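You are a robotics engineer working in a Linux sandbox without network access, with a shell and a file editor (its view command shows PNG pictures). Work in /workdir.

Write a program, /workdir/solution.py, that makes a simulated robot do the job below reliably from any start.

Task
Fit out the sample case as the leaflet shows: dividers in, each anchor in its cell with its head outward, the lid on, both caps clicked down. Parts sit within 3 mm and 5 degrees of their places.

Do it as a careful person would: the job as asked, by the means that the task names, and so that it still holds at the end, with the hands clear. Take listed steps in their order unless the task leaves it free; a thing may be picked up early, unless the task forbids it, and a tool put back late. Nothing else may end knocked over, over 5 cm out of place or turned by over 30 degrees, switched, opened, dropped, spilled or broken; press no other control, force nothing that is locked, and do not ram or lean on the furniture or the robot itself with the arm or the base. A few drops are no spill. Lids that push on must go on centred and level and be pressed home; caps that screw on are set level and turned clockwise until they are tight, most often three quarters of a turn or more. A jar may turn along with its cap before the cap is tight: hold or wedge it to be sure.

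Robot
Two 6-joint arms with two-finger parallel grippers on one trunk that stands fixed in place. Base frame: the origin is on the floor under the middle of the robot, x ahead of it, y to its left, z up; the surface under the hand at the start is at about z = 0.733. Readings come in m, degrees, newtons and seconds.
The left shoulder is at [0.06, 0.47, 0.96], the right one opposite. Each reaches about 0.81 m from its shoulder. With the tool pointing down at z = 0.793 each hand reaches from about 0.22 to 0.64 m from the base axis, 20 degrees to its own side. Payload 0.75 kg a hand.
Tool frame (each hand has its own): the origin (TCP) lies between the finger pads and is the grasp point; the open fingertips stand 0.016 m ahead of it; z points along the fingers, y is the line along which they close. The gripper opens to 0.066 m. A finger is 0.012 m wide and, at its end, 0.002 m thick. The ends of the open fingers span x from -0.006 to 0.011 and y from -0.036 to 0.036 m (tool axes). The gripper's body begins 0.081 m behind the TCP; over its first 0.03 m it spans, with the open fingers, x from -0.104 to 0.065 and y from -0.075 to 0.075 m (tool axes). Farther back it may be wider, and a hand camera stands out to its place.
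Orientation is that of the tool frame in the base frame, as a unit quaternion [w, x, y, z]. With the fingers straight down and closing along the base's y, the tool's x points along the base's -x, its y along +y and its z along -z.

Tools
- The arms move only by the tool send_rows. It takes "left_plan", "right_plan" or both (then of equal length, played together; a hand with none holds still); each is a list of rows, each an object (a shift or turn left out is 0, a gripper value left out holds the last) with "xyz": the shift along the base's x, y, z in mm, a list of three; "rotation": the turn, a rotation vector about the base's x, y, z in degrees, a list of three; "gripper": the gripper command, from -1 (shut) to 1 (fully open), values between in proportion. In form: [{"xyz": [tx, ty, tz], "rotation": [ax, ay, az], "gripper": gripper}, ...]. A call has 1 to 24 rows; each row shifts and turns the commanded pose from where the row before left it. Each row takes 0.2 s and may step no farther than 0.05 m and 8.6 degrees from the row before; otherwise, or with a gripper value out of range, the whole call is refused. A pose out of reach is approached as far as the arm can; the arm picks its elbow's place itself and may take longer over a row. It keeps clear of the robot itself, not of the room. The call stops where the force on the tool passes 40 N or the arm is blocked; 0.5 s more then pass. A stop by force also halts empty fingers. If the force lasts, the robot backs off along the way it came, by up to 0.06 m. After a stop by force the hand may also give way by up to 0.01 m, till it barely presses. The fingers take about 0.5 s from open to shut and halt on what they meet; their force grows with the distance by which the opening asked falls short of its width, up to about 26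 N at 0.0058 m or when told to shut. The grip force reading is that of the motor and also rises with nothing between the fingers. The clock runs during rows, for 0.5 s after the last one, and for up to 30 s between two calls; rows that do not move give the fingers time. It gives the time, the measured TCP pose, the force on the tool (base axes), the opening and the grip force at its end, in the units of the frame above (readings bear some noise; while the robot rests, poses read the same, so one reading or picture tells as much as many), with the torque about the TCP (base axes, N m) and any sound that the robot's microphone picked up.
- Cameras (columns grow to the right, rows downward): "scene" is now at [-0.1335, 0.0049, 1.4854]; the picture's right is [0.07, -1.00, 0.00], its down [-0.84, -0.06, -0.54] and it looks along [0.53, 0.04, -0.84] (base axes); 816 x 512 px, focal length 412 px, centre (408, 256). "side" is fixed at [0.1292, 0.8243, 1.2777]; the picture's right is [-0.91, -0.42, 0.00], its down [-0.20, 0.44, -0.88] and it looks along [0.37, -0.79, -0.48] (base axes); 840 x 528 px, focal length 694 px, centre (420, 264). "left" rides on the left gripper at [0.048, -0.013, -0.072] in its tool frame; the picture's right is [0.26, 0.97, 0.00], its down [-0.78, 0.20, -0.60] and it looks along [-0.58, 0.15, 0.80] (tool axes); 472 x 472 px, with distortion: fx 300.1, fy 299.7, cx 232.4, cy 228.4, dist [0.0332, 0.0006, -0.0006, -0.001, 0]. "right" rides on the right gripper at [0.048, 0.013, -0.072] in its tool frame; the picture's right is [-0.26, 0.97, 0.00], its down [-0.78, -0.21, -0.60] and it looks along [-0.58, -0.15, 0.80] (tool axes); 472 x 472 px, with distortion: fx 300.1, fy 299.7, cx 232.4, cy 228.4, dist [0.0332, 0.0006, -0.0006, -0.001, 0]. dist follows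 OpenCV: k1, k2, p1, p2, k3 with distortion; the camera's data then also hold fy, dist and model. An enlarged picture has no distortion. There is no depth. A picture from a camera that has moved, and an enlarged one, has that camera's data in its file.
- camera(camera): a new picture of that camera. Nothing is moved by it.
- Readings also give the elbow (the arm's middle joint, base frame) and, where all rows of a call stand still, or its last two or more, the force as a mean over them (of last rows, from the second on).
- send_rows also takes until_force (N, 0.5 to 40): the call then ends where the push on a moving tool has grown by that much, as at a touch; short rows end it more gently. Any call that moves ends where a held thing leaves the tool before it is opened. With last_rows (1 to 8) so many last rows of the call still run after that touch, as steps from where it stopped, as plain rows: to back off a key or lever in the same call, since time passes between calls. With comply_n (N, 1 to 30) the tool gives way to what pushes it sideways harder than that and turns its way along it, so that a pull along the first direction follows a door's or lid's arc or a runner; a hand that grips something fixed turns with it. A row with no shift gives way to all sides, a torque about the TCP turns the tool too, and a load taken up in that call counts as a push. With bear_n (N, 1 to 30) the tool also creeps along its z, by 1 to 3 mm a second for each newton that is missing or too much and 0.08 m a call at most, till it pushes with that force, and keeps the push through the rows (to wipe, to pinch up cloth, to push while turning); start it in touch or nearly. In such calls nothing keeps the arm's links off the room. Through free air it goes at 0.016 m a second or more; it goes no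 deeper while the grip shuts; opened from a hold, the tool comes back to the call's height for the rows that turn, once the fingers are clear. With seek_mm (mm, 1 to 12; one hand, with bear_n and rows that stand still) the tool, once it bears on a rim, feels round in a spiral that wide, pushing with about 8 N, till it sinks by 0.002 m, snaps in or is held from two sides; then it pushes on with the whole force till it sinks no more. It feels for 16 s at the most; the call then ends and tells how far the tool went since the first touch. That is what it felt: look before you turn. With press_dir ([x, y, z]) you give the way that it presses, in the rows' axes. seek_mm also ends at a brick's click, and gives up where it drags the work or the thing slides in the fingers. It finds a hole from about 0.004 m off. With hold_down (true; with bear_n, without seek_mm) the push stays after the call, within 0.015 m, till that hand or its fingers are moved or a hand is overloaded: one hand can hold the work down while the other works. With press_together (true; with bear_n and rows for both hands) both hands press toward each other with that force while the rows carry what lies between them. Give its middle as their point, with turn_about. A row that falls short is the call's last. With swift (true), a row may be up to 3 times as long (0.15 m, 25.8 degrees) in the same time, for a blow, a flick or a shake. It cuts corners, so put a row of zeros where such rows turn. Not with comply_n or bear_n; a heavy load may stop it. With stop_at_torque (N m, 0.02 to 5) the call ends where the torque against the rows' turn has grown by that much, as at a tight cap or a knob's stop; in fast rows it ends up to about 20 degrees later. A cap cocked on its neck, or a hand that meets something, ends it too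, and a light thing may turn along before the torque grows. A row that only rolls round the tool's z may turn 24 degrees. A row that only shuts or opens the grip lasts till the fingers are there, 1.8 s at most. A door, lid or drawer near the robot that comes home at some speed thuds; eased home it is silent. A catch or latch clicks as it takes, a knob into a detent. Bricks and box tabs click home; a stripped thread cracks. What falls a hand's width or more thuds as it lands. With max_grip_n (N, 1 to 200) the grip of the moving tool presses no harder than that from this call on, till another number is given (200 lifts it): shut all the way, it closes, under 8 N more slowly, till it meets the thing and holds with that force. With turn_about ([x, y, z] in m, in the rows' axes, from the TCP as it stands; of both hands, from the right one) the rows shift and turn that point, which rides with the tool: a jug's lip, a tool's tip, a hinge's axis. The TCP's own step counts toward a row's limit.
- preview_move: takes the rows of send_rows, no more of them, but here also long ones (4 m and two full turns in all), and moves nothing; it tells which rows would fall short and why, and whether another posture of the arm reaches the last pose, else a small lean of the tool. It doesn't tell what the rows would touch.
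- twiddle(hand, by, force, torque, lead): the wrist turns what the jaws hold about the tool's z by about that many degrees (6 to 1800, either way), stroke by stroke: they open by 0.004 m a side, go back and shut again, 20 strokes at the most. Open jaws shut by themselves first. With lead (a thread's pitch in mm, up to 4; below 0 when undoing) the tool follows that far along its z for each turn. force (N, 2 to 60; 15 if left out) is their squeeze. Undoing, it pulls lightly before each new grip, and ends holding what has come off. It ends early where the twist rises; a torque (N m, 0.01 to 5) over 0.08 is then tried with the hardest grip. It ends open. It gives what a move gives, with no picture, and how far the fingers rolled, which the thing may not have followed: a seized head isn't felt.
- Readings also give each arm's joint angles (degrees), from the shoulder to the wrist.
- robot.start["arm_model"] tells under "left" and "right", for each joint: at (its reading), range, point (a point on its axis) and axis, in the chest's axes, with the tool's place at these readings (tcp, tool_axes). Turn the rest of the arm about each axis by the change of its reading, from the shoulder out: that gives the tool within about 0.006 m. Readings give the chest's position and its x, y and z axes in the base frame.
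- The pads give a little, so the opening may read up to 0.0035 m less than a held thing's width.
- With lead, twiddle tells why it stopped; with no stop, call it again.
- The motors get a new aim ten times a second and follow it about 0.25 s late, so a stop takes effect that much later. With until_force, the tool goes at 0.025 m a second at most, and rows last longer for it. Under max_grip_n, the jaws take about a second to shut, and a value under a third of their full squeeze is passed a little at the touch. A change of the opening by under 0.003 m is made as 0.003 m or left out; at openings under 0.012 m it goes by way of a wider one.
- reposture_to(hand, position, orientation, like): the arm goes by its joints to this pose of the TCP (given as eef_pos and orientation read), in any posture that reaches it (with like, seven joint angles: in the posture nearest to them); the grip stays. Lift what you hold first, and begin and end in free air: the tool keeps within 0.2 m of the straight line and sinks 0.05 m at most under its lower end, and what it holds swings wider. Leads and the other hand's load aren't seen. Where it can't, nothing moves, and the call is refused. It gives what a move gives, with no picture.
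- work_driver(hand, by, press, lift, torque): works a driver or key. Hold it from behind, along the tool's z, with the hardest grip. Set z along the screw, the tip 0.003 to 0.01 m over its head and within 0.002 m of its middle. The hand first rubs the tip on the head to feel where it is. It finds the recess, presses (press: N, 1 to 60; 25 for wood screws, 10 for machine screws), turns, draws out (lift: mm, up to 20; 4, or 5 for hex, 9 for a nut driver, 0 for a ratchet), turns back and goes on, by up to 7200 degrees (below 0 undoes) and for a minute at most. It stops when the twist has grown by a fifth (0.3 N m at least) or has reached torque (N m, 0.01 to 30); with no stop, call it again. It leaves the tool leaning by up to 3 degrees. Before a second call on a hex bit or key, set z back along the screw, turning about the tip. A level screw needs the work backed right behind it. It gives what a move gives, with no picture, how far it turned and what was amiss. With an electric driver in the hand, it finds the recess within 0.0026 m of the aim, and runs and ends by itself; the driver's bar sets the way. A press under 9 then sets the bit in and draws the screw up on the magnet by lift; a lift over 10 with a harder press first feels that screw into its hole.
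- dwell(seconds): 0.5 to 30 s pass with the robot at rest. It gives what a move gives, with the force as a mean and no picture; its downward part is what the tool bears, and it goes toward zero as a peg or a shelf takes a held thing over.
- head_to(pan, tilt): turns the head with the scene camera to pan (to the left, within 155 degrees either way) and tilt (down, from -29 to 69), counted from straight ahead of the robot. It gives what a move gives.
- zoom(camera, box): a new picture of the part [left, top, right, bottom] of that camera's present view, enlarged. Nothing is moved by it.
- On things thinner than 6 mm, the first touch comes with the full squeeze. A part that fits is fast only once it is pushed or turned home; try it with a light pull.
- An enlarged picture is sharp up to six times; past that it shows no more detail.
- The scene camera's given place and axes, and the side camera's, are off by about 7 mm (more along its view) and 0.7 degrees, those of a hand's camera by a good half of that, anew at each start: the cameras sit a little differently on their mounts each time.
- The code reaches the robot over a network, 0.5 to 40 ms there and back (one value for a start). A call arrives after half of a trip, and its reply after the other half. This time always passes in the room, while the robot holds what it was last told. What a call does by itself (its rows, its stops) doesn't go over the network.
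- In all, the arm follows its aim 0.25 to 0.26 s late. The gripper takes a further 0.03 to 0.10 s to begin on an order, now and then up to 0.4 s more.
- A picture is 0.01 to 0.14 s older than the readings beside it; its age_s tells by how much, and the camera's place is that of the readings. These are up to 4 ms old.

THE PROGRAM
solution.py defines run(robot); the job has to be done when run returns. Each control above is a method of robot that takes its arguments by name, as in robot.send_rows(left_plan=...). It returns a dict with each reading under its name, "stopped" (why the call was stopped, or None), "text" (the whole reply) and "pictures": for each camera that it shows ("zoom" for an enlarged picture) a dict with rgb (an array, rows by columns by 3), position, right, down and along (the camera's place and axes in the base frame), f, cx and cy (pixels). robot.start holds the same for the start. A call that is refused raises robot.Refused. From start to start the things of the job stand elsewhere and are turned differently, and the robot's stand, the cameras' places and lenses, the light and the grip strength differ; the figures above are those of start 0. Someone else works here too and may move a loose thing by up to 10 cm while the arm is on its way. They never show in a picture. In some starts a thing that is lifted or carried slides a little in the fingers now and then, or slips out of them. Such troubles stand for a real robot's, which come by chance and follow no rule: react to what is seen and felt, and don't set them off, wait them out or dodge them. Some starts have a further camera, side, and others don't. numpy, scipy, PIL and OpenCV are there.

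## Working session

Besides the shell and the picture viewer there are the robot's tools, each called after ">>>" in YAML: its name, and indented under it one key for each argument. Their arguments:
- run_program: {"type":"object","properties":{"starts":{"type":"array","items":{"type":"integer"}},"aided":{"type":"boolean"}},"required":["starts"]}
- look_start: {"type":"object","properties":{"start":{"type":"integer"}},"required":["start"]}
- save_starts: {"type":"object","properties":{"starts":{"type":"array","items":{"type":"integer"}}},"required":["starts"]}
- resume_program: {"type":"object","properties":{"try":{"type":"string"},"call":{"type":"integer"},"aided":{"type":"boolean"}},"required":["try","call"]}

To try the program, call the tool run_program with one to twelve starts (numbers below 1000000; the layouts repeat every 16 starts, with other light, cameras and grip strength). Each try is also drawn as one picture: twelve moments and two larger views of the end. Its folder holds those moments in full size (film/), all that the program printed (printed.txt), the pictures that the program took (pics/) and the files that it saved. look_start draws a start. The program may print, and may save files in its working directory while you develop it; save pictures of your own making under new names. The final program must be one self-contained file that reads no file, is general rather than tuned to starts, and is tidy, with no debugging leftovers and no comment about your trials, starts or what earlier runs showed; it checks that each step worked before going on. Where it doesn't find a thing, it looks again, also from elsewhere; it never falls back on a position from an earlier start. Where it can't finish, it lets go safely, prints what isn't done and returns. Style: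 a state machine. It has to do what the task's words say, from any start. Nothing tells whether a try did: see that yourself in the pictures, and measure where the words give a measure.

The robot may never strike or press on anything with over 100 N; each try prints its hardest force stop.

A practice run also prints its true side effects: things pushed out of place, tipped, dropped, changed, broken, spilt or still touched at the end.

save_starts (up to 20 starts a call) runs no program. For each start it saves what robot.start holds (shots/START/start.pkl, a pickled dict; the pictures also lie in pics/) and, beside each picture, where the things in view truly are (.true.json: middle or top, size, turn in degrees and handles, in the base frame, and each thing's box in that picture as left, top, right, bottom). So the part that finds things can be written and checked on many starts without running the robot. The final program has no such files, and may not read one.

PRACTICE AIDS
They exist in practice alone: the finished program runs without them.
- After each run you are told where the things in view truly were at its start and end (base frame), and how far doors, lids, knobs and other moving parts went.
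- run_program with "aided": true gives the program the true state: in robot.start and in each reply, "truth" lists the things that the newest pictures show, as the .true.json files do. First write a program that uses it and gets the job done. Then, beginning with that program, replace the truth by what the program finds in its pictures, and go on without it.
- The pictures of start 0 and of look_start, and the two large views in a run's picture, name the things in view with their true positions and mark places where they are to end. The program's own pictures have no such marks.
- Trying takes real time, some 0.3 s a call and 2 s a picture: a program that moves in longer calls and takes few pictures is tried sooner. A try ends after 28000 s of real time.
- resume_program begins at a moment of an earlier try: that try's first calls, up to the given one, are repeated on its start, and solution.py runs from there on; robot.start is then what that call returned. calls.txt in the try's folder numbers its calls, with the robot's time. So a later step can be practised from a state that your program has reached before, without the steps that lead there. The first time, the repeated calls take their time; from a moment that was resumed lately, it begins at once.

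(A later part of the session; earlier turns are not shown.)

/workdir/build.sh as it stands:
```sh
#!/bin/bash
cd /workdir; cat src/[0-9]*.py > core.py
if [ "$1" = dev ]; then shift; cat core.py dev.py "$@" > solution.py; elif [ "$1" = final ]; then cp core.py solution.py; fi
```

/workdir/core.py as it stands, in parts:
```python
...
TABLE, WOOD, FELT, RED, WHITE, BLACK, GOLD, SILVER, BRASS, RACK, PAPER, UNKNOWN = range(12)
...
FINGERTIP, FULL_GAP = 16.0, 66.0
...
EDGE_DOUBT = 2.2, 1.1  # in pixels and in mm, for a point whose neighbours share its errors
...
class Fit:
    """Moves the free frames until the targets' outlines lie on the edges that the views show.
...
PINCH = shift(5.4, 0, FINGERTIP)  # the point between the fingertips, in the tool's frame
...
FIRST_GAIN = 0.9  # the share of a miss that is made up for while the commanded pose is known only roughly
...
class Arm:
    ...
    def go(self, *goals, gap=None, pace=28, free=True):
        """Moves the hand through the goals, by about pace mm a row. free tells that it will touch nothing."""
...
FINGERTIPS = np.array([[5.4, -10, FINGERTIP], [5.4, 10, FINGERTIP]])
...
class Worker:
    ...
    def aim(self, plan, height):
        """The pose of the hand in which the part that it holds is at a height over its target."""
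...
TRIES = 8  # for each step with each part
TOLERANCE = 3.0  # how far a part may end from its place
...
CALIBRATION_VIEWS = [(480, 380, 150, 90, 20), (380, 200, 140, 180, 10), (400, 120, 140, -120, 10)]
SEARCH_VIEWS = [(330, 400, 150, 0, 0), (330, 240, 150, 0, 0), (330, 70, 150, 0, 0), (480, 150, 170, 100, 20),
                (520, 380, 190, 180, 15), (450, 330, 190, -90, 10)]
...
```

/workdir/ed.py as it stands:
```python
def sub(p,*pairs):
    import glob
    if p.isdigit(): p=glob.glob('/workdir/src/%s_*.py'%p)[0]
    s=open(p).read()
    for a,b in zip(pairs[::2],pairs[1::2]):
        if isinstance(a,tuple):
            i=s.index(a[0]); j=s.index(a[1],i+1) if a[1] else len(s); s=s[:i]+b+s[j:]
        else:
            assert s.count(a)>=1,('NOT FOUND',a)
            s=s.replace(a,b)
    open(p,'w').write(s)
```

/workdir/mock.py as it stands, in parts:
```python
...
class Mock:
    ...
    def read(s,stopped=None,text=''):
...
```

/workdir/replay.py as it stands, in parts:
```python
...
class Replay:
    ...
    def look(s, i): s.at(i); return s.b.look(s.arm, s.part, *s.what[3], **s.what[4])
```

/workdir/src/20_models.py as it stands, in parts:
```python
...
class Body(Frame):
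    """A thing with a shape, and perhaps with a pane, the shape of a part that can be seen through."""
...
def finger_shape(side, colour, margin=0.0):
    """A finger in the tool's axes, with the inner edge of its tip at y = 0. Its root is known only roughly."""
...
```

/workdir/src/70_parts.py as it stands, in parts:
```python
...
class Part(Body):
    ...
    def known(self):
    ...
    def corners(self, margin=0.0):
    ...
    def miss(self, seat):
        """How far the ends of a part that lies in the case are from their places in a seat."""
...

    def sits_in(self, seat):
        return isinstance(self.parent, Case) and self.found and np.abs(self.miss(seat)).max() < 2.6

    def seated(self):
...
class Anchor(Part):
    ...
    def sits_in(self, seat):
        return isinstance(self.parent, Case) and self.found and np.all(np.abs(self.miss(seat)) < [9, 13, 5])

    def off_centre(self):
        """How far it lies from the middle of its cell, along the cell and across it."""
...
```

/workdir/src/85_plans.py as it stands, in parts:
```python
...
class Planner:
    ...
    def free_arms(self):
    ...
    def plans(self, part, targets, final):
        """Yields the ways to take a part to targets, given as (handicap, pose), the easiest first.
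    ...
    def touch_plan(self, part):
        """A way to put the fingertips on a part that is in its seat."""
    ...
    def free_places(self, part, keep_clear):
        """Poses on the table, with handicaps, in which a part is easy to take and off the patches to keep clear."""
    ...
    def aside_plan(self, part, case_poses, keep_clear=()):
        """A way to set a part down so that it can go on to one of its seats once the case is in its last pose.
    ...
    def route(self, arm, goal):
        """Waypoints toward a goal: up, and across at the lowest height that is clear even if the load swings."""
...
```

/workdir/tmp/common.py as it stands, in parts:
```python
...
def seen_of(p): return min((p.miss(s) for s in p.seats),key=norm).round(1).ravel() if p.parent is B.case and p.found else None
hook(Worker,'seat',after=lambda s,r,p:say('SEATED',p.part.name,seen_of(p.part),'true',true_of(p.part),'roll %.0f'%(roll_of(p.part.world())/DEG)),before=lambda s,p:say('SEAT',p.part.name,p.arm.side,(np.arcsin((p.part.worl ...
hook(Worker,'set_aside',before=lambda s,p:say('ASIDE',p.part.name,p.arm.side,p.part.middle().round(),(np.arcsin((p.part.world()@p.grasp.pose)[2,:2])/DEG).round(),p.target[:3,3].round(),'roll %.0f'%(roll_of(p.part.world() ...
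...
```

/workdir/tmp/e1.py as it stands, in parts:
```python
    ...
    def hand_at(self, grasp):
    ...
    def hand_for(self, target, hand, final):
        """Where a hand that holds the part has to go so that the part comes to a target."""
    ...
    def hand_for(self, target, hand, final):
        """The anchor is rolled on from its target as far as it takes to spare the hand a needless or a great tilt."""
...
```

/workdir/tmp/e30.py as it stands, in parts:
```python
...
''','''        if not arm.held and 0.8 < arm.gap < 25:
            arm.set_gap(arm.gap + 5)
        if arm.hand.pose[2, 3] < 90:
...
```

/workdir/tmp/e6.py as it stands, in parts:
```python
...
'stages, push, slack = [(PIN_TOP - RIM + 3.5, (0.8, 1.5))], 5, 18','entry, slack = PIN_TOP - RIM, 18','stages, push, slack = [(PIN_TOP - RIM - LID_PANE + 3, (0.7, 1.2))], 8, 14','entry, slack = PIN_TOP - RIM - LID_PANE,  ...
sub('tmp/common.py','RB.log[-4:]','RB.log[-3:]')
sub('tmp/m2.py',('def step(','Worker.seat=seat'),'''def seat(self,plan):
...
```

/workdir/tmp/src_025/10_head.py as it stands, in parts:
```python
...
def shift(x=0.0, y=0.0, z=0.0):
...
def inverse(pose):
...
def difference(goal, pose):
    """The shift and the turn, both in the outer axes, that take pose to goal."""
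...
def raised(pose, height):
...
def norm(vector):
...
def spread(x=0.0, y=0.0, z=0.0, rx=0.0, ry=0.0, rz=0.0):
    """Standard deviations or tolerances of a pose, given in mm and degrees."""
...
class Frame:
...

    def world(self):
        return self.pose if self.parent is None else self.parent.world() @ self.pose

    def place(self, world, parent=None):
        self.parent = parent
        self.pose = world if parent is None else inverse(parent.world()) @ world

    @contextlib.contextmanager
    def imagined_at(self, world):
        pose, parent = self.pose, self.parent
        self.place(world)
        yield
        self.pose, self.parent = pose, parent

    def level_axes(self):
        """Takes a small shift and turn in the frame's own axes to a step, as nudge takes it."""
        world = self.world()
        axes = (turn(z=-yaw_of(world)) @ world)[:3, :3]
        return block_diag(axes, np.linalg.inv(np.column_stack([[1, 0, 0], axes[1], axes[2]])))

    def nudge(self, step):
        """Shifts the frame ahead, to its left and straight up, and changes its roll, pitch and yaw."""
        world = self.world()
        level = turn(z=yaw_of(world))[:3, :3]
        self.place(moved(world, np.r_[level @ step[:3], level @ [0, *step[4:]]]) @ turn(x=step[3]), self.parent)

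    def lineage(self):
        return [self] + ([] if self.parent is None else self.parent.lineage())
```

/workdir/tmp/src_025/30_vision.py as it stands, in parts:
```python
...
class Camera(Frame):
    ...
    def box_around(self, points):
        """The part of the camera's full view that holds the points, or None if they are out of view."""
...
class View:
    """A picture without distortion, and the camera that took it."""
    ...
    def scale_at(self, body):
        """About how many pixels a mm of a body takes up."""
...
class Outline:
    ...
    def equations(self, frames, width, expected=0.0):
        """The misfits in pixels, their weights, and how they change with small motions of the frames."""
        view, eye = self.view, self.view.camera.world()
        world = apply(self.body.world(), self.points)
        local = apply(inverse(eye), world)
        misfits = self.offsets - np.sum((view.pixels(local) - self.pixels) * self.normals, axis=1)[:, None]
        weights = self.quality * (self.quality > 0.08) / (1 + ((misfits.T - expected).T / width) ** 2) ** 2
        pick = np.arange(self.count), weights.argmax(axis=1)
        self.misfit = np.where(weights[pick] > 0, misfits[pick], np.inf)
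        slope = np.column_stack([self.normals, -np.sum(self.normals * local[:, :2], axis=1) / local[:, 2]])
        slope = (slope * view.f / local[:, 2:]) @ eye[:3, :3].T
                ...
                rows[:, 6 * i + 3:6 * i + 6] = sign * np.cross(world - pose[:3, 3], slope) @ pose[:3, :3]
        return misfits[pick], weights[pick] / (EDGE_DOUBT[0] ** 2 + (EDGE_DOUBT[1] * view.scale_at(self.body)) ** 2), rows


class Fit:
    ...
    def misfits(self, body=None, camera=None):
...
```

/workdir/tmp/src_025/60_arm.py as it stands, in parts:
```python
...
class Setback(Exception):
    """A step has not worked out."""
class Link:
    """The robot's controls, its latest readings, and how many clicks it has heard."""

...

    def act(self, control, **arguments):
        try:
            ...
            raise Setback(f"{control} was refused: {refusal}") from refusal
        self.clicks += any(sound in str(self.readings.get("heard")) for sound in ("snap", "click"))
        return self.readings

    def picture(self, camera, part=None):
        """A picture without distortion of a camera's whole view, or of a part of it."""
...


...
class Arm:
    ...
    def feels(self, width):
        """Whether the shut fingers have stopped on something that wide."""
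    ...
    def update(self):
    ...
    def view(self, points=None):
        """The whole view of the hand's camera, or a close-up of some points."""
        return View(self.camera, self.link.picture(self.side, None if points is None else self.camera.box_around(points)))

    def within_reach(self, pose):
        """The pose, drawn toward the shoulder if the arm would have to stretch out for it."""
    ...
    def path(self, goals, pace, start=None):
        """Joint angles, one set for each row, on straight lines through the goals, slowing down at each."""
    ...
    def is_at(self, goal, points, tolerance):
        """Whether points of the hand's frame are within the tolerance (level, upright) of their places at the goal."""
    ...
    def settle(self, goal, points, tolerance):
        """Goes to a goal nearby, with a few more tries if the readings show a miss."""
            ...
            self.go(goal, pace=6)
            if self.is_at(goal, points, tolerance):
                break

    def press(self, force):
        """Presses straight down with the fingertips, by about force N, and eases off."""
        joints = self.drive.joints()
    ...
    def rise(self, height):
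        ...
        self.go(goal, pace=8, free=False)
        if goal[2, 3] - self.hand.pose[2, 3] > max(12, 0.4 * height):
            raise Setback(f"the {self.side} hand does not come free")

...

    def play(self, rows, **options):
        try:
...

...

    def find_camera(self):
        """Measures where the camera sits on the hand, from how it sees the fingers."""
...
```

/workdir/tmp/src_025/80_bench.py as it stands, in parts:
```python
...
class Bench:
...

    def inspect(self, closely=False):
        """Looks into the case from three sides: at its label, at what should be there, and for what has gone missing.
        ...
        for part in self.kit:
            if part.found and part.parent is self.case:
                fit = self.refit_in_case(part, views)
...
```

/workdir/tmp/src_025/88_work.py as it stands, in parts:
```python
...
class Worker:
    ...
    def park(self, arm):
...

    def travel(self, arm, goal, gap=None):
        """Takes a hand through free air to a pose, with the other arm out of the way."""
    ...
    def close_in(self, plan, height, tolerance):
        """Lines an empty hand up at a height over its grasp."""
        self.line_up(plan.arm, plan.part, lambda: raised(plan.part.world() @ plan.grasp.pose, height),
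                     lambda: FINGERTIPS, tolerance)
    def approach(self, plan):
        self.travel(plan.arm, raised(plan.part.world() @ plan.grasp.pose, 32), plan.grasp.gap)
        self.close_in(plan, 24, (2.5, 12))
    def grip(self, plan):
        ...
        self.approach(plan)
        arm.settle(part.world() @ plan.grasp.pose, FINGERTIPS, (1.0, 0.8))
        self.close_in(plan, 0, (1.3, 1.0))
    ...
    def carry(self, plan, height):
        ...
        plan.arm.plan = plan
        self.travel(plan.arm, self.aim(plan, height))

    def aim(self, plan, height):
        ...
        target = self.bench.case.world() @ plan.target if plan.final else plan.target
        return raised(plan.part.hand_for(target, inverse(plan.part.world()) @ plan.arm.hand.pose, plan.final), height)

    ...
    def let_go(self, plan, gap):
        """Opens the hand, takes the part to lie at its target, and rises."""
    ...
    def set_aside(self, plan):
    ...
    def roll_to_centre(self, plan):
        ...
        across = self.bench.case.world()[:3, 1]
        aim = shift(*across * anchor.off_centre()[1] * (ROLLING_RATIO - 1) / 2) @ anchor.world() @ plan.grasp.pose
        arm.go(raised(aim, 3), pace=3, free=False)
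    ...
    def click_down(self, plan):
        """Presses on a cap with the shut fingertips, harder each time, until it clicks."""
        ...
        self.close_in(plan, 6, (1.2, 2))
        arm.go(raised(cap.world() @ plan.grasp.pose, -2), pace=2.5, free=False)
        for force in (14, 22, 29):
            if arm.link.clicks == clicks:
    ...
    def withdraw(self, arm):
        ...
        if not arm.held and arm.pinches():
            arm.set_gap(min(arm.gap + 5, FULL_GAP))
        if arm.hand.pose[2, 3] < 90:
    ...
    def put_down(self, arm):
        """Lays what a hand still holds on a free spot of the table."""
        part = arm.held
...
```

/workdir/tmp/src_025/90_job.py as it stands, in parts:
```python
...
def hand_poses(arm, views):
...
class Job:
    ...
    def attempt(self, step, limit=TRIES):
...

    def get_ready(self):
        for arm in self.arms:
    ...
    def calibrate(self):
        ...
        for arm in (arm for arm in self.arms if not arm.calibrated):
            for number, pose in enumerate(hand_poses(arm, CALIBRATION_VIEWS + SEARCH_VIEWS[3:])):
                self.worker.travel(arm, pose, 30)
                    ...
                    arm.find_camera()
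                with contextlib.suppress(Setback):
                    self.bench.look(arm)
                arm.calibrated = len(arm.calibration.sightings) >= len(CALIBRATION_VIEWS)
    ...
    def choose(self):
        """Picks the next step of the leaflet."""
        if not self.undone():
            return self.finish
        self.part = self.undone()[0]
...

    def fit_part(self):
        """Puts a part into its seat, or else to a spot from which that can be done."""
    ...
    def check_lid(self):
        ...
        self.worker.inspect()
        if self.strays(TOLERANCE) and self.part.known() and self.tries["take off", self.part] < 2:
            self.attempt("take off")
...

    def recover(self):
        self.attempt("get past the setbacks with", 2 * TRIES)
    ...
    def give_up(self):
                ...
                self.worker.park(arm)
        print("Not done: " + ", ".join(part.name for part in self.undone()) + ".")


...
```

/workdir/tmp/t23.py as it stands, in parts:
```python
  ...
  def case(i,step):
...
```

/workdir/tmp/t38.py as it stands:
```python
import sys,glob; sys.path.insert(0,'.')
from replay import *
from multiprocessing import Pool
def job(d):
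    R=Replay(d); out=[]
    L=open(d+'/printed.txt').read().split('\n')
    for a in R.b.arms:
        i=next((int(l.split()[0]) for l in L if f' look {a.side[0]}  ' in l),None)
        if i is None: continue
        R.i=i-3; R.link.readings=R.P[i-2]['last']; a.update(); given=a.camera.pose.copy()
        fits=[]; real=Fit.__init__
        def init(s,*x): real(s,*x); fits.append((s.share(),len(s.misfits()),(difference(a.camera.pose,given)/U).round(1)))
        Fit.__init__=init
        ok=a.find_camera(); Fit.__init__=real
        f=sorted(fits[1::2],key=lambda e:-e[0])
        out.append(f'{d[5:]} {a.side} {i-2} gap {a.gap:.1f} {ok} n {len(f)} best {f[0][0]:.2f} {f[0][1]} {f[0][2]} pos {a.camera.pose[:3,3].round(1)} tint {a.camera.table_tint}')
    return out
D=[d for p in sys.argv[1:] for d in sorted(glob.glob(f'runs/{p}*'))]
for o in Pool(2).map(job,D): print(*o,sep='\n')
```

```bash
cd /workdir && cat > tmp/e2.py <<'EOF'
from ed import sub
sub('30',
'''        return misfits[pick], weights[pick] / (EDGE_DOUBT[0] ** 2 + (EDGE_DOUBT[1] * view.scale_at(self.body)) ** 2), rows
''','''        variance = EDGE_DOUBT[0] ** 2 + (EDGE_DOUBT[1] * view.scale_at(self.body)) ** 2
        return misfits[pick], weights[pick] / variance, rows
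''')
sub('60',
'and how many clicks it has heard."""','and how many caps it has heard click home and not pop off."""',
'''        self.clicks += any(sound in str(self.readings.get("heard")) for sound in ("snap", "click"))
''','''        heard = str(self.readings.get("heard"))
        self.clicks += heard.count("snap") + heard.count("click") - heard.count("pop")
''',
'''        return View(self.camera, self.link.picture(self.side, None if points is None else self.camera.box_around(points)))
''','''        part = None if points is None else self.camera.box_around(points)
        return View(self.camera, self.link.picture(self.side, part))
''',
'''            if self.is_at(goal, points, tolerance):
                break
''','''            if self.is_at(goal, points, tolerance):
                return
        if not self.is_at(goal, [PINCH[:3, 3]], np.add(tolerance, 5)):
            raise Setback(f"the {self.side} hand is held back")
''',
('        if goal[2, 3] - self.hand.pose[2, 3] > max(12','    def play('),
'''        shortfall = goal[2, 3] - self.hand.pose[2, 3]
        if shortfall > (height - 3 if self.held else height / 2):
            raise Setback(f"the {self.side} hand does not come free")
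        if abs(shortfall) > 4:
            self.drive.gain = FIRST_GAIN

    def set_gap(self, gap):
        self.play([{"gripper": min(2 * gap / FULL_GAP - 1, 1)}, {}])

''',
('    def find_camera(self):',None),
'''    def find_camera(self, views):
        """Measures where the camera sits on the hand, from how it sees the fingers before different backgrounds."""
        fingers = [Body("finger", finger_shape(k, BLACK), shift(y=k * self.gap / 2), self.hand) for k in (-1, 1)]
        given, results = self.camera.pose, []
        for offset in sorted(itertools.product((0, -11, 11, -22, 22), (0, -11, 11, -22, 22), (0, -14, 14)), key=norm):
            self.camera.pose = given @ shift(*offset)
            Fit(views, fingers, fingers, {self.camera: spread(8, 8, 8)}, 12)
            fit = Fit(views, fingers, fingers, {self.camera: spread(3, 3, 3, 0.17, 0.17, 0.17)}, 4)
            results.append((fit.share(), self.camera.pose))
            if fit.share() > 0.65:
                break
        share, pose = max(results, key=first)
        self.camera.pose = pose if share > 0.35 else given
        if share <= 0.35:
            raise Setback(f"the {self.side} camera does not see the fingers")


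''')
sub('88',
('    def travel(self','    def inspect('),
'''    def travel(self, arm, goal, gap=None, land=True):
        """Takes a hand through free air to a pose, or only to above it, with the other arm out of the way."""
        for other in self.arms:
            if other is not arm:
                self.park(other)
        goal = arm.within_reach(goal)
        up, *across = self.planner.route(arm, goal)
        arm.go(up)
        arm.go(*across, *[goal] * land, gap=gap)

''',
'raised(plan.part.world() @ plan.grasp.pose, height)','raised(plan.part.hand_at(plan.grasp), height)',
'raised(plan.part.world() @ plan.grasp.pose, 32)','raised(plan.part.hand_at(plan.grasp), 32)',
'arm.settle(part.world() @ plan.grasp.pose,','arm.settle(part.hand_at(plan.grasp),',
'''        self.travel(plan.arm, self.aim(plan, height))
''','''        self.travel(plan.arm, self.aim(plan, height), land=False)
        if not plan.arm.feels(plan.grasp.width):
            raise Setback(f"the {plan.part.name} has slipped out of the {plan.arm.side} hand")
        self.bench.look(plan.arm, plan.part)
        plan.arm.go(plan.arm.within_reach(self.aim(plan, height)), pace=16)
''',
'plan.part.hand_for(target, inverse(plan.part.world()) @ plan.arm.hand.pose, plan.final)','plan.part.hand_for(target, plan.arm.hand.pose, plan.final)',
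'@ anchor.world() @ plan.grasp.pose','@ anchor.hand_at(plan.grasp)',
'raised(cap.world() @ plan.grasp.pose, -2)','raised(cap.hand_at(plan.grasp), -2)',
'for force in (14, 22, 29):','for force in (12, 16, 20, 24, 29):',
'arm.set_gap(min(arm.gap + 5, FULL_GAP))','arm.set_gap(arm.gap + 5)',
('        """Lays what a hand still holds',None),
'''        """Lays what a hand still holds on a free spot of the table, or else on what is right under it."""
        part = arm.held
        plan = next(self.planner.plans(part, self.planner.free_places(part, []), False), None)
        if plan:
            with contextlib.suppress(Setback):
                self.travel(arm, self.aim(plan, 16))
        with contextlib.suppress(Setback):
            for height in np.linspace(part.corners()[:, 2].min(), 0, 8):
                arm.settle(raised(arm.hand.pose, height - part.corners()[:, 2].min()), FINGERTIPS, (4, 2))
        self.let_go(arm.plan._replace(target=part.world(), final=False), arm.gap + 10)


''')
sub('90',
('    @contextlib.contextmanager\n    def listening','    def get_ready'),
'''    @contextlib.contextmanager
    def listening(self):
        """Notes whether the cap at hand clicks home meanwhile, and stays there."""
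        clicks = self.link.clicks
        try:
            yield
        finally:
            if isinstance(self.part, Cap) and self.link.clicks > clicks:
                self.clicked.add(self.part)

    def undone(self):
        return [part for part in self.bench.kit
                if not (part in self.clicked if isinstance(part, Cap) else part.seated())]

    def to_do(self):
        """What can still be done, in order. Once a cap has clicked, the lid stays on; a cap that balks comes last."""
        return sorted((part for part in self.undone() if isinstance(part, Cap) or not self.clicked),
                      key=lambda part: self.tries["click down", part] // 2)

    def strays(self, limit):
        """The anchors that have rolled farther than that from their places, and are worth another try."""
        return [anchor for anchor in self.bench.anchors if anchor.rolls_freely and anchor.seated()
                and abs(anchor.off_centre()[1]) > limit and self.tries["centre", anchor] < TRIES]

''',
('            for number, pose in enumerate(hand_poses','                with contextlib.suppress(Setback):\n                    self.bench.look(arm)'),
'''            views = []
            for pose in hand_poses(arm, CALIBRATION_VIEWS[::-1]):
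                self.worker.travel(arm, pose, 30)
                views.append(arm.view())
            arm.find_camera(views)
            for pose in hand_poses(arm, CALIBRATION_VIEWS + SEARCH_VIEWS[3:]):
                self.worker.travel(arm, pose)
''',
('        if not self.undone():\n            return self.finish','    def fit_part'),
'''        if not self.to_do():
            return self.finish
        self.part, lid = self.to_do()[0], self.bench.lid
        if not self.part.known():
            return self.search
        if isinstance(self.part, Anchor) and not self.bench.label_seen:
            raise Setback("the case's label is not in sight")
        covers = [part for part in (*self.bench.caps, lid) if part.in_case() and part is not self.part]
        if covers and not isinstance(self.part, Cap):
            self.part = covers[0]
            return self.take_off
        if self.part is lid and not lid.in_case() and len(self.planner.free_arms()) == 2:
            return self.check_anchors
        return self.click if self.part.seated() else self.fit_part

    def take_off(self):
        self.attempt("take off", 4)
        self.worker.set_aside(self.planner.aside_plan(self.part, [self.bench.case.pose]))
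        return self.choose

''',
('        if self.strays(TOLERANCE) and self.part.known()','    def recover'),
'''        worth_it = self.strays(TOLERANCE) and self.part.known() and self.tries["take off", self.part] < 2
        return self.take_off if worth_it else self.choose

    def click(self):
        self.attempt("click down", 4)
        with self.listening():
            self.worker.click_down(self.planner.touch_plan(self.part))
        if self.part not in self.clicked:
            self.worker.inspect()
        return self.choose

    def finish(self):
        self.worker.inspect()
        for arm in self.arms:
            self.worker.park(arm)
        return self.report

''',
'''        print("Not done: " + ", ".join(part.name for part in self.undone()) + ".")
''','''        return self.report

    def report(self):
        faults = [part.name for part in self.undone()]
        faults += [f"{anchor.name} (off its place)" for anchor in self.bench.anchors
                   if anchor.seated() and norm(anchor.off_centre()) > TOLERANCE]
        print(f"Not done: {', '.join(faults)}." if faults else "The case is fitted out and closed.")
''')
sub('70',
'''    def sits_in(self, seat):
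        return isinstance(self.parent, Case) and self.found and np.abs(self.miss(seat)).max() < 2.6
''','''    def in_case(self):
        return isinstance(self.parent, Case) and self.found

    def sits_in(self, seat):
        return self.in_case() and np.abs(self.miss(seat)).max() < 2.6
''','return isinstance(self.parent, Case) and self.found and np.all(','return self.in_case() and np.all(')
sub('80','if part.found and part.parent is self.case:','if part.in_case():')
sub('tmp/common.py','(p.part.world()@p.grasp.pose)','p.part.hand_at(p.grasp)')
EOF
./py tmp/e2.py && ./build.sh && cat tmp/t19.py && cat replay.py
```

```text
import sys,time; sys.path.insert(0,'.')
from core import *; from mock import Mock; from multiprocessing import Pool
np.set_printoptions(precision=0,suppress=True)
def lean(P): return '%d/%d'%(np.arcsin(P[2,0])/DEG,np.arcsin(P[2,1])/DEG)
def T(f,*a):
    try: return f(*a)
    except Setback: return None
def job(n):
    m=Mock(n); link=Link(m); b=m.b; b.arms=[Arm(link,s) for s in ('left','right')]; b.table=m.table; b.platform=m.extra[0]; p=Planner(b); t=time.time(); o=[]
    def aside(part,way,seats=None):
        if seats is None:
            seats=part.seats
            if isinstance(part,Cap): k=1 if part.middle()[1]>=max(c.middle()[1] for c in b.caps) else -1; seats=[max(seats,key=lambda s:k*(way[-1]@s)[1,3])]
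        pl=T(p.aside_plan,part,way)
        if not pl: o.append('NO-ASIDE %s %s'%(part.name,part.middle())); return
        H=part.world()@pl.grasp.pose; o.append('aside[%s %s %s %.1f>%s]'%(part.name[:9],part.middle()[:2],lean(H),pl.arm.chain.strain(H),pl.target[:2,3]) if len(way)==1 else '+'); part.place(pl.target); return True
    for k in range(3):
        way,bl=p.case_way()
        if len(way)==1: break
        o.append('case %s %d -> %s %d str %d'%(way[0][:2,3],yaw_of(way[0])/DEG,way[-1][:2,3],yaw_of(way[-1])/DEG,p.case_stretch(way[-1])))
        for x in bl: aside(x,way)
        pl=T(p.case_plan,way)
        if not pl: o.append('NO CASE PLAN'); break
        o.append('%s %s %s %d;'%(pl.arm.side,pl.grasp.pose[:2,3],lean(pl.grasp.pose),len(pl.target))); b.case.pose=pl.target[-1]
    o.append('%.0fs\n   '%(time.time()-t)); used=[]
    for x in b.dividers+b.anchors+[b.lid]+b.caps:
        seats=[s for s in x.seats if not any(norm(s[:3,3]-u)<1 for u in used)]; pl=p.seat_plan(x)
        for _ in range(3):
          if not pl and isinstance(x,(Anchor,Cap,Lid)) and aside(x,[b.case.pose],seats): pl=p.seat_plan(x)
        if not pl: o.append('FAIL '+x.name); continue
        H=x.world()@pl.grasp.pose; s1,s2=10*pl.arm.chain.strain(H),10*pl.arm.chain.strain(x.hand_for(b.case.pose@pl.target,pl.grasp.pose,True)); o+=['%s:%s(%d,%d)'%(x.name[:9],lean(H),s1,s2)]*int(max(s1,s2)>8 or H[2,2]>-.85); x.pose,x.parent=pl.target,b.case; used.append(pl.target[:3,3])
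    return '%d '%n+' '.join(o)+' %.0fs'%(time.time()-t)
for r in Pool(2).map(job,eval(sys.argv[1])): print(r.replace('.]',']').replace('. ',' '))
"""Replay(run).at(i): bench as it was before the look whose last picture is log entry i"""
from core import *; import core, data, pickle, copy
exec(open('/workdir/dev.py').read().split('def tpose')[0]); exec('def frames_of' + open('/workdir/dev.py').read().split('def frames_of')[1].split('def snap')[0])
class Replay:
    class Refused(Exception): pass
    def __init__(s, run):
        s.log, P = data.load(run); s.P = {o['i']: o for o in P}; s.start = dict(s.log[0][2]); s.start['pictures'] = {c: dict(p, rgb=np.zeros(p['shape'])) for c, p in s.start['pictures'].items()}
        s.snaps = {i: o['snap'][-1] for i, (n, k, o) in enumerate(s.log) if 'snap' in o}; s.i = 0
        s.link = Link(s); s.b = b = Bench(s.link, [Arm(s.link, k) for k in ('left', 'right')])
    def head_to(s, **k): return s.start
    def zoom(s, camera, box):
        s.i = min(i for i in s.P if i > s.i and s.P[i]['cam'] == camera); return dict(pictures={'zoom': data.pic(s.P[s.i])})
    def at(s, i):
        s.i = i = max(k for k in s.snaps if k < i); S = s.snaps[i]; F = frames_of(s.b); s.link.readings = s.P[min(k for k in s.P if k > i)]['last']
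        for n, (pose, par, found, tint) in S['frames'].items(): F[n].pose, F[n].parent, F[n].found, F[n].table_tint = pose, F.get(par), found, tint
        for a in s.b.arms:
            c = a.calibration; c.errors, c.covariance, a.correction, h = S['arms'][a.side]; a.plan = Plan(a, F[h], None, None, True) if h else None; a.calibrated = True; c.chain = c.given.adjusted(c.errors); c.sightings = []
        s.b.table = S['table']; w = S['what']; s.what = w
        if w[0] == 'look': s.arm, s.part = s.b.arms[w[1] == 'right'], F.get(w[2])
        return s.b
    def look(s, i): s.at(i); return s.b.look(s.arm, s.part, *s.what[3], **s.what[4])
```

```bash
cd /workdir && ./py - <<'EOF'
from ed import sub
sub('90',('        if not self.part.known():\n            return self.search\n        if isinstance(self.part, Anchor)','        if self.part is lid and not'),
'''        covers = [part for part in (*self.bench.caps, lid) if part.in_case() and part is not self.part]
        if covers and not isinstance(self.part, Cap) and self.bench.case.found:
            self.part = covers[0]
            return self.take_off
        if not self.part.known():
            return self.search
        if isinstance(self.part, Anchor) and not self.bench.label_seen:
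            raise Setback("the case's label is not in sight")
''')
sub('tmp/t19.py','H=part.world()@pl.grasp.pose','H=part.hand_at(pl.grasp)','H=x.world()@pl.grasp.pose','H=x.hand_at(pl.grasp)','pl.target,pl.grasp.pose,True','pl.target,H,True',
"part.place(pl.target); return True","part.place(part.hand_for(pl.target,H,False)@inverse(H)@part.world()); return True")
open('tmp/t38.py','w').write('''import sys,glob; sys.path.insert(0,'.')
from replay import *
from multiprocessing import Pool
def job(d):
    R=Replay(d); out=[]
    L=open(d+'/printed.txt').read().split('\\n')
    for a in R.b.arms:
        I=[int(l.split()[0]) for l in L if f' look {a.side[0]}  ' in l][:3]
        if not I: continue
        views=[]
        for i in I:
            R.i=i-2; R.link.readings=R.P[i-1]['last']; a.update(); views.append(a.view())
        given=a.camera.pose.copy()
        fits=[]; real=Fit.__init__
        def init(s,*x): real(s,*x); fits.append((s.share(),len(s.misfits()),(difference(a.camera.pose,given)/U).round(1)))
        Fit.__init__=init
        try: a.find_camera(views)
        except Setback: pass
        Fit.__init__=real
        f=sorted(fits[1::2],key=lambda e:-e[0])
        out.append(f'{a.side[0]} n {len(f)} {f[0][0]:.2f} {f[0][2]}')
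    return d[5:]+' '+' | '.join(out)
D=[d for p in sys.argv[1:] for d in sorted(glob.glob(f'runs/{p}*'))]
for o in Pool(2).map(job,D): print(o)
''')
EOF
./build.sh; time ./py tmp/t38.py 025 024; ./py tmp/t19.py "range(16)" > tmp/t19.out; grep -c FAIL tmp/t19.out; grep -o "aside\[[a-z]* [a-z]*" tmp/t19.out | sort | uniq -c; grep -o "FAIL [a-z ]*\|NO[- A-Z]* [a-z ]*" tmp/t19.out
```

```text
025_start112 l n 1 0.84 [ 9.  -3.2  0.2 -0.1 -0.   0.1] | r n 75 0.58 [-0.2 -1.  -1.9  0.   0.  -0. ]
025_start113 l n 1 0.81 [ 0.2  1.4  3.6  0.1  0.1 -0.1] | r n 75 0.57 [ 5.1 -1.4 -1.4  0.  -0.  -0. ]
025_start114 l n 1 0.79 [ 7.5 -3.  -5.9  0.1  0.  -0.1] | r n 1 0.76 [-3.4  3.4 -3.7 -0.  -0.   0. ]
025_start115 l n 1 0.96 [-2.8 -2.   2.6  0.1  0.  -0.1] | r n 1 0.66 [10.  3. -6.  0.  0. -0.]
025_start116 l n 1 0.89 [-5.2 -1.4  7.2 -0.2  0.   0.1] | r n 75 0.49 [ 9.9  2.6 -3.5 -0.   0.   0. ]
025_start117 l n 1 0.79 [ 0.3 -0.3 -3.3  0.  -0.  -0.1] | r n 1 0.71 [ 4.6 -3.6 -3.3 -0.   0.   0. ]
025_start118 l n 1 0.90 [-0.2  1.1 -6.5  0.   0.  -0.1] | r n 75 0.65 [ 3.  -3.5  4.8 -0.1 -0.   0. ]
025_start119 l n 1 0.83 [ 4.7 -2.6 -2.  -0.   0.1  0. ] | r n 1 0.87 [ 0.4 -0.4 -0.6 -0.   0.   0. ]
025_start120 l n 1 0.85 [-3.4 -3.2  9.3 -0.   0.   0. ] | r n 1 0.72 [ 4.1 -1.5  2.1 -0.1  0.   0.1]
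025_start121 l n 1 0.68 [ 3.2  1.3 -0.4 -0.   0.   0. ] | r n 1 0.66 [-0.1  3.2 -0.1 -0.   0.   0. ]
025_start122 l n 1 0.84 [ 4.2  1.3 -3.4 -0.   0.   0. ] | r n 1 0.84 [ 1.2 -0.3 -0.8  0.1 -0.  -0.1]
025_start123 l n 1 0.88 [ 2.3 -1.4  0.6  0.1 -0.  -0. ] | r n 75 0.60 [-2.7 -6.3  2.1  0.1  0.  -0.1]
024_start1 l n 1 0.83 [-1.9 -0.9  7.4  0.1  0.1 -0.1] | r n 75 0.59 [ 5.  -0.1 -0.5 -0.1  0.   0.1]
024_start11 l n 1 0.86 [-0.7 -5.4  0.2  0.   0.  -0. ] | r n 1 0.65 [ 0.3  1.9  1.9  0.   0.  -0. ]
024_start3 l n 1 0.95 [-12.7   5.3   9.2  -0.1  -0.   -0. ] | r n 1 0.73 [-3.8  1.5  2.5  0.1  0.  -0.1]
024_start4 l n 1 0.91 [ 0.3 -0.9  0.2 -0.1  0.   0.1] | r n 75 0.60 [-2.3  0.4 -0.6  0.   0.   0. ]
024_start6 l n 75 0.60 [ 2.2  2.3 -0.2 -0.   0.   0. ] | r n 1 0.74 [-1.8 -0.7  2.   0.1 -0.  -0.1]
024_start7 l n 1 0.86 [ 2.5 -1.6 -1.7  0.   0.1 -0. ] | r n 1 0.82 [ 5.4  0.9 -0.8  0.   0.   0. ]
024_start8 l n 1 0.81 [ 0.8  1.1 -0.4 -0.   0.  -0. ] | r n 1 0.87 [-6.1 -5.2  7.8  0.  -0.   0. ]
024_start9 l n 1 0.83 [-0.3 -4.3 -0.  -0.   0.   0. ] | r n 1 0.81 [-0.9 -0.7  3.1  0.1 -0.  -0.1]
0
      2 aside[first cap
      1 aside[gold coun
      1 aside[gold dome
      1 aside[gold eye
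     14 aside[gold hook
      1 aside[second ca
     15 aside[silver ho
real	0m33.754s
user	0m55.022s
sys	0m0.828s
```

```bash
cd /workdir && ./py - <<'EOF'
from ed import sub
sub('60','''        share, pose = max(results, key=first)
        self.camera.pose = pose if share > 0.35 else given
        if share <= 0.35:
''','''        share, self.camera.pose = max(results, key=first)
        if share < 0.25:
            self.camera.pose = given
''')
EOF
./build.sh dev tmp/common.py
```

```text
(no output)
```

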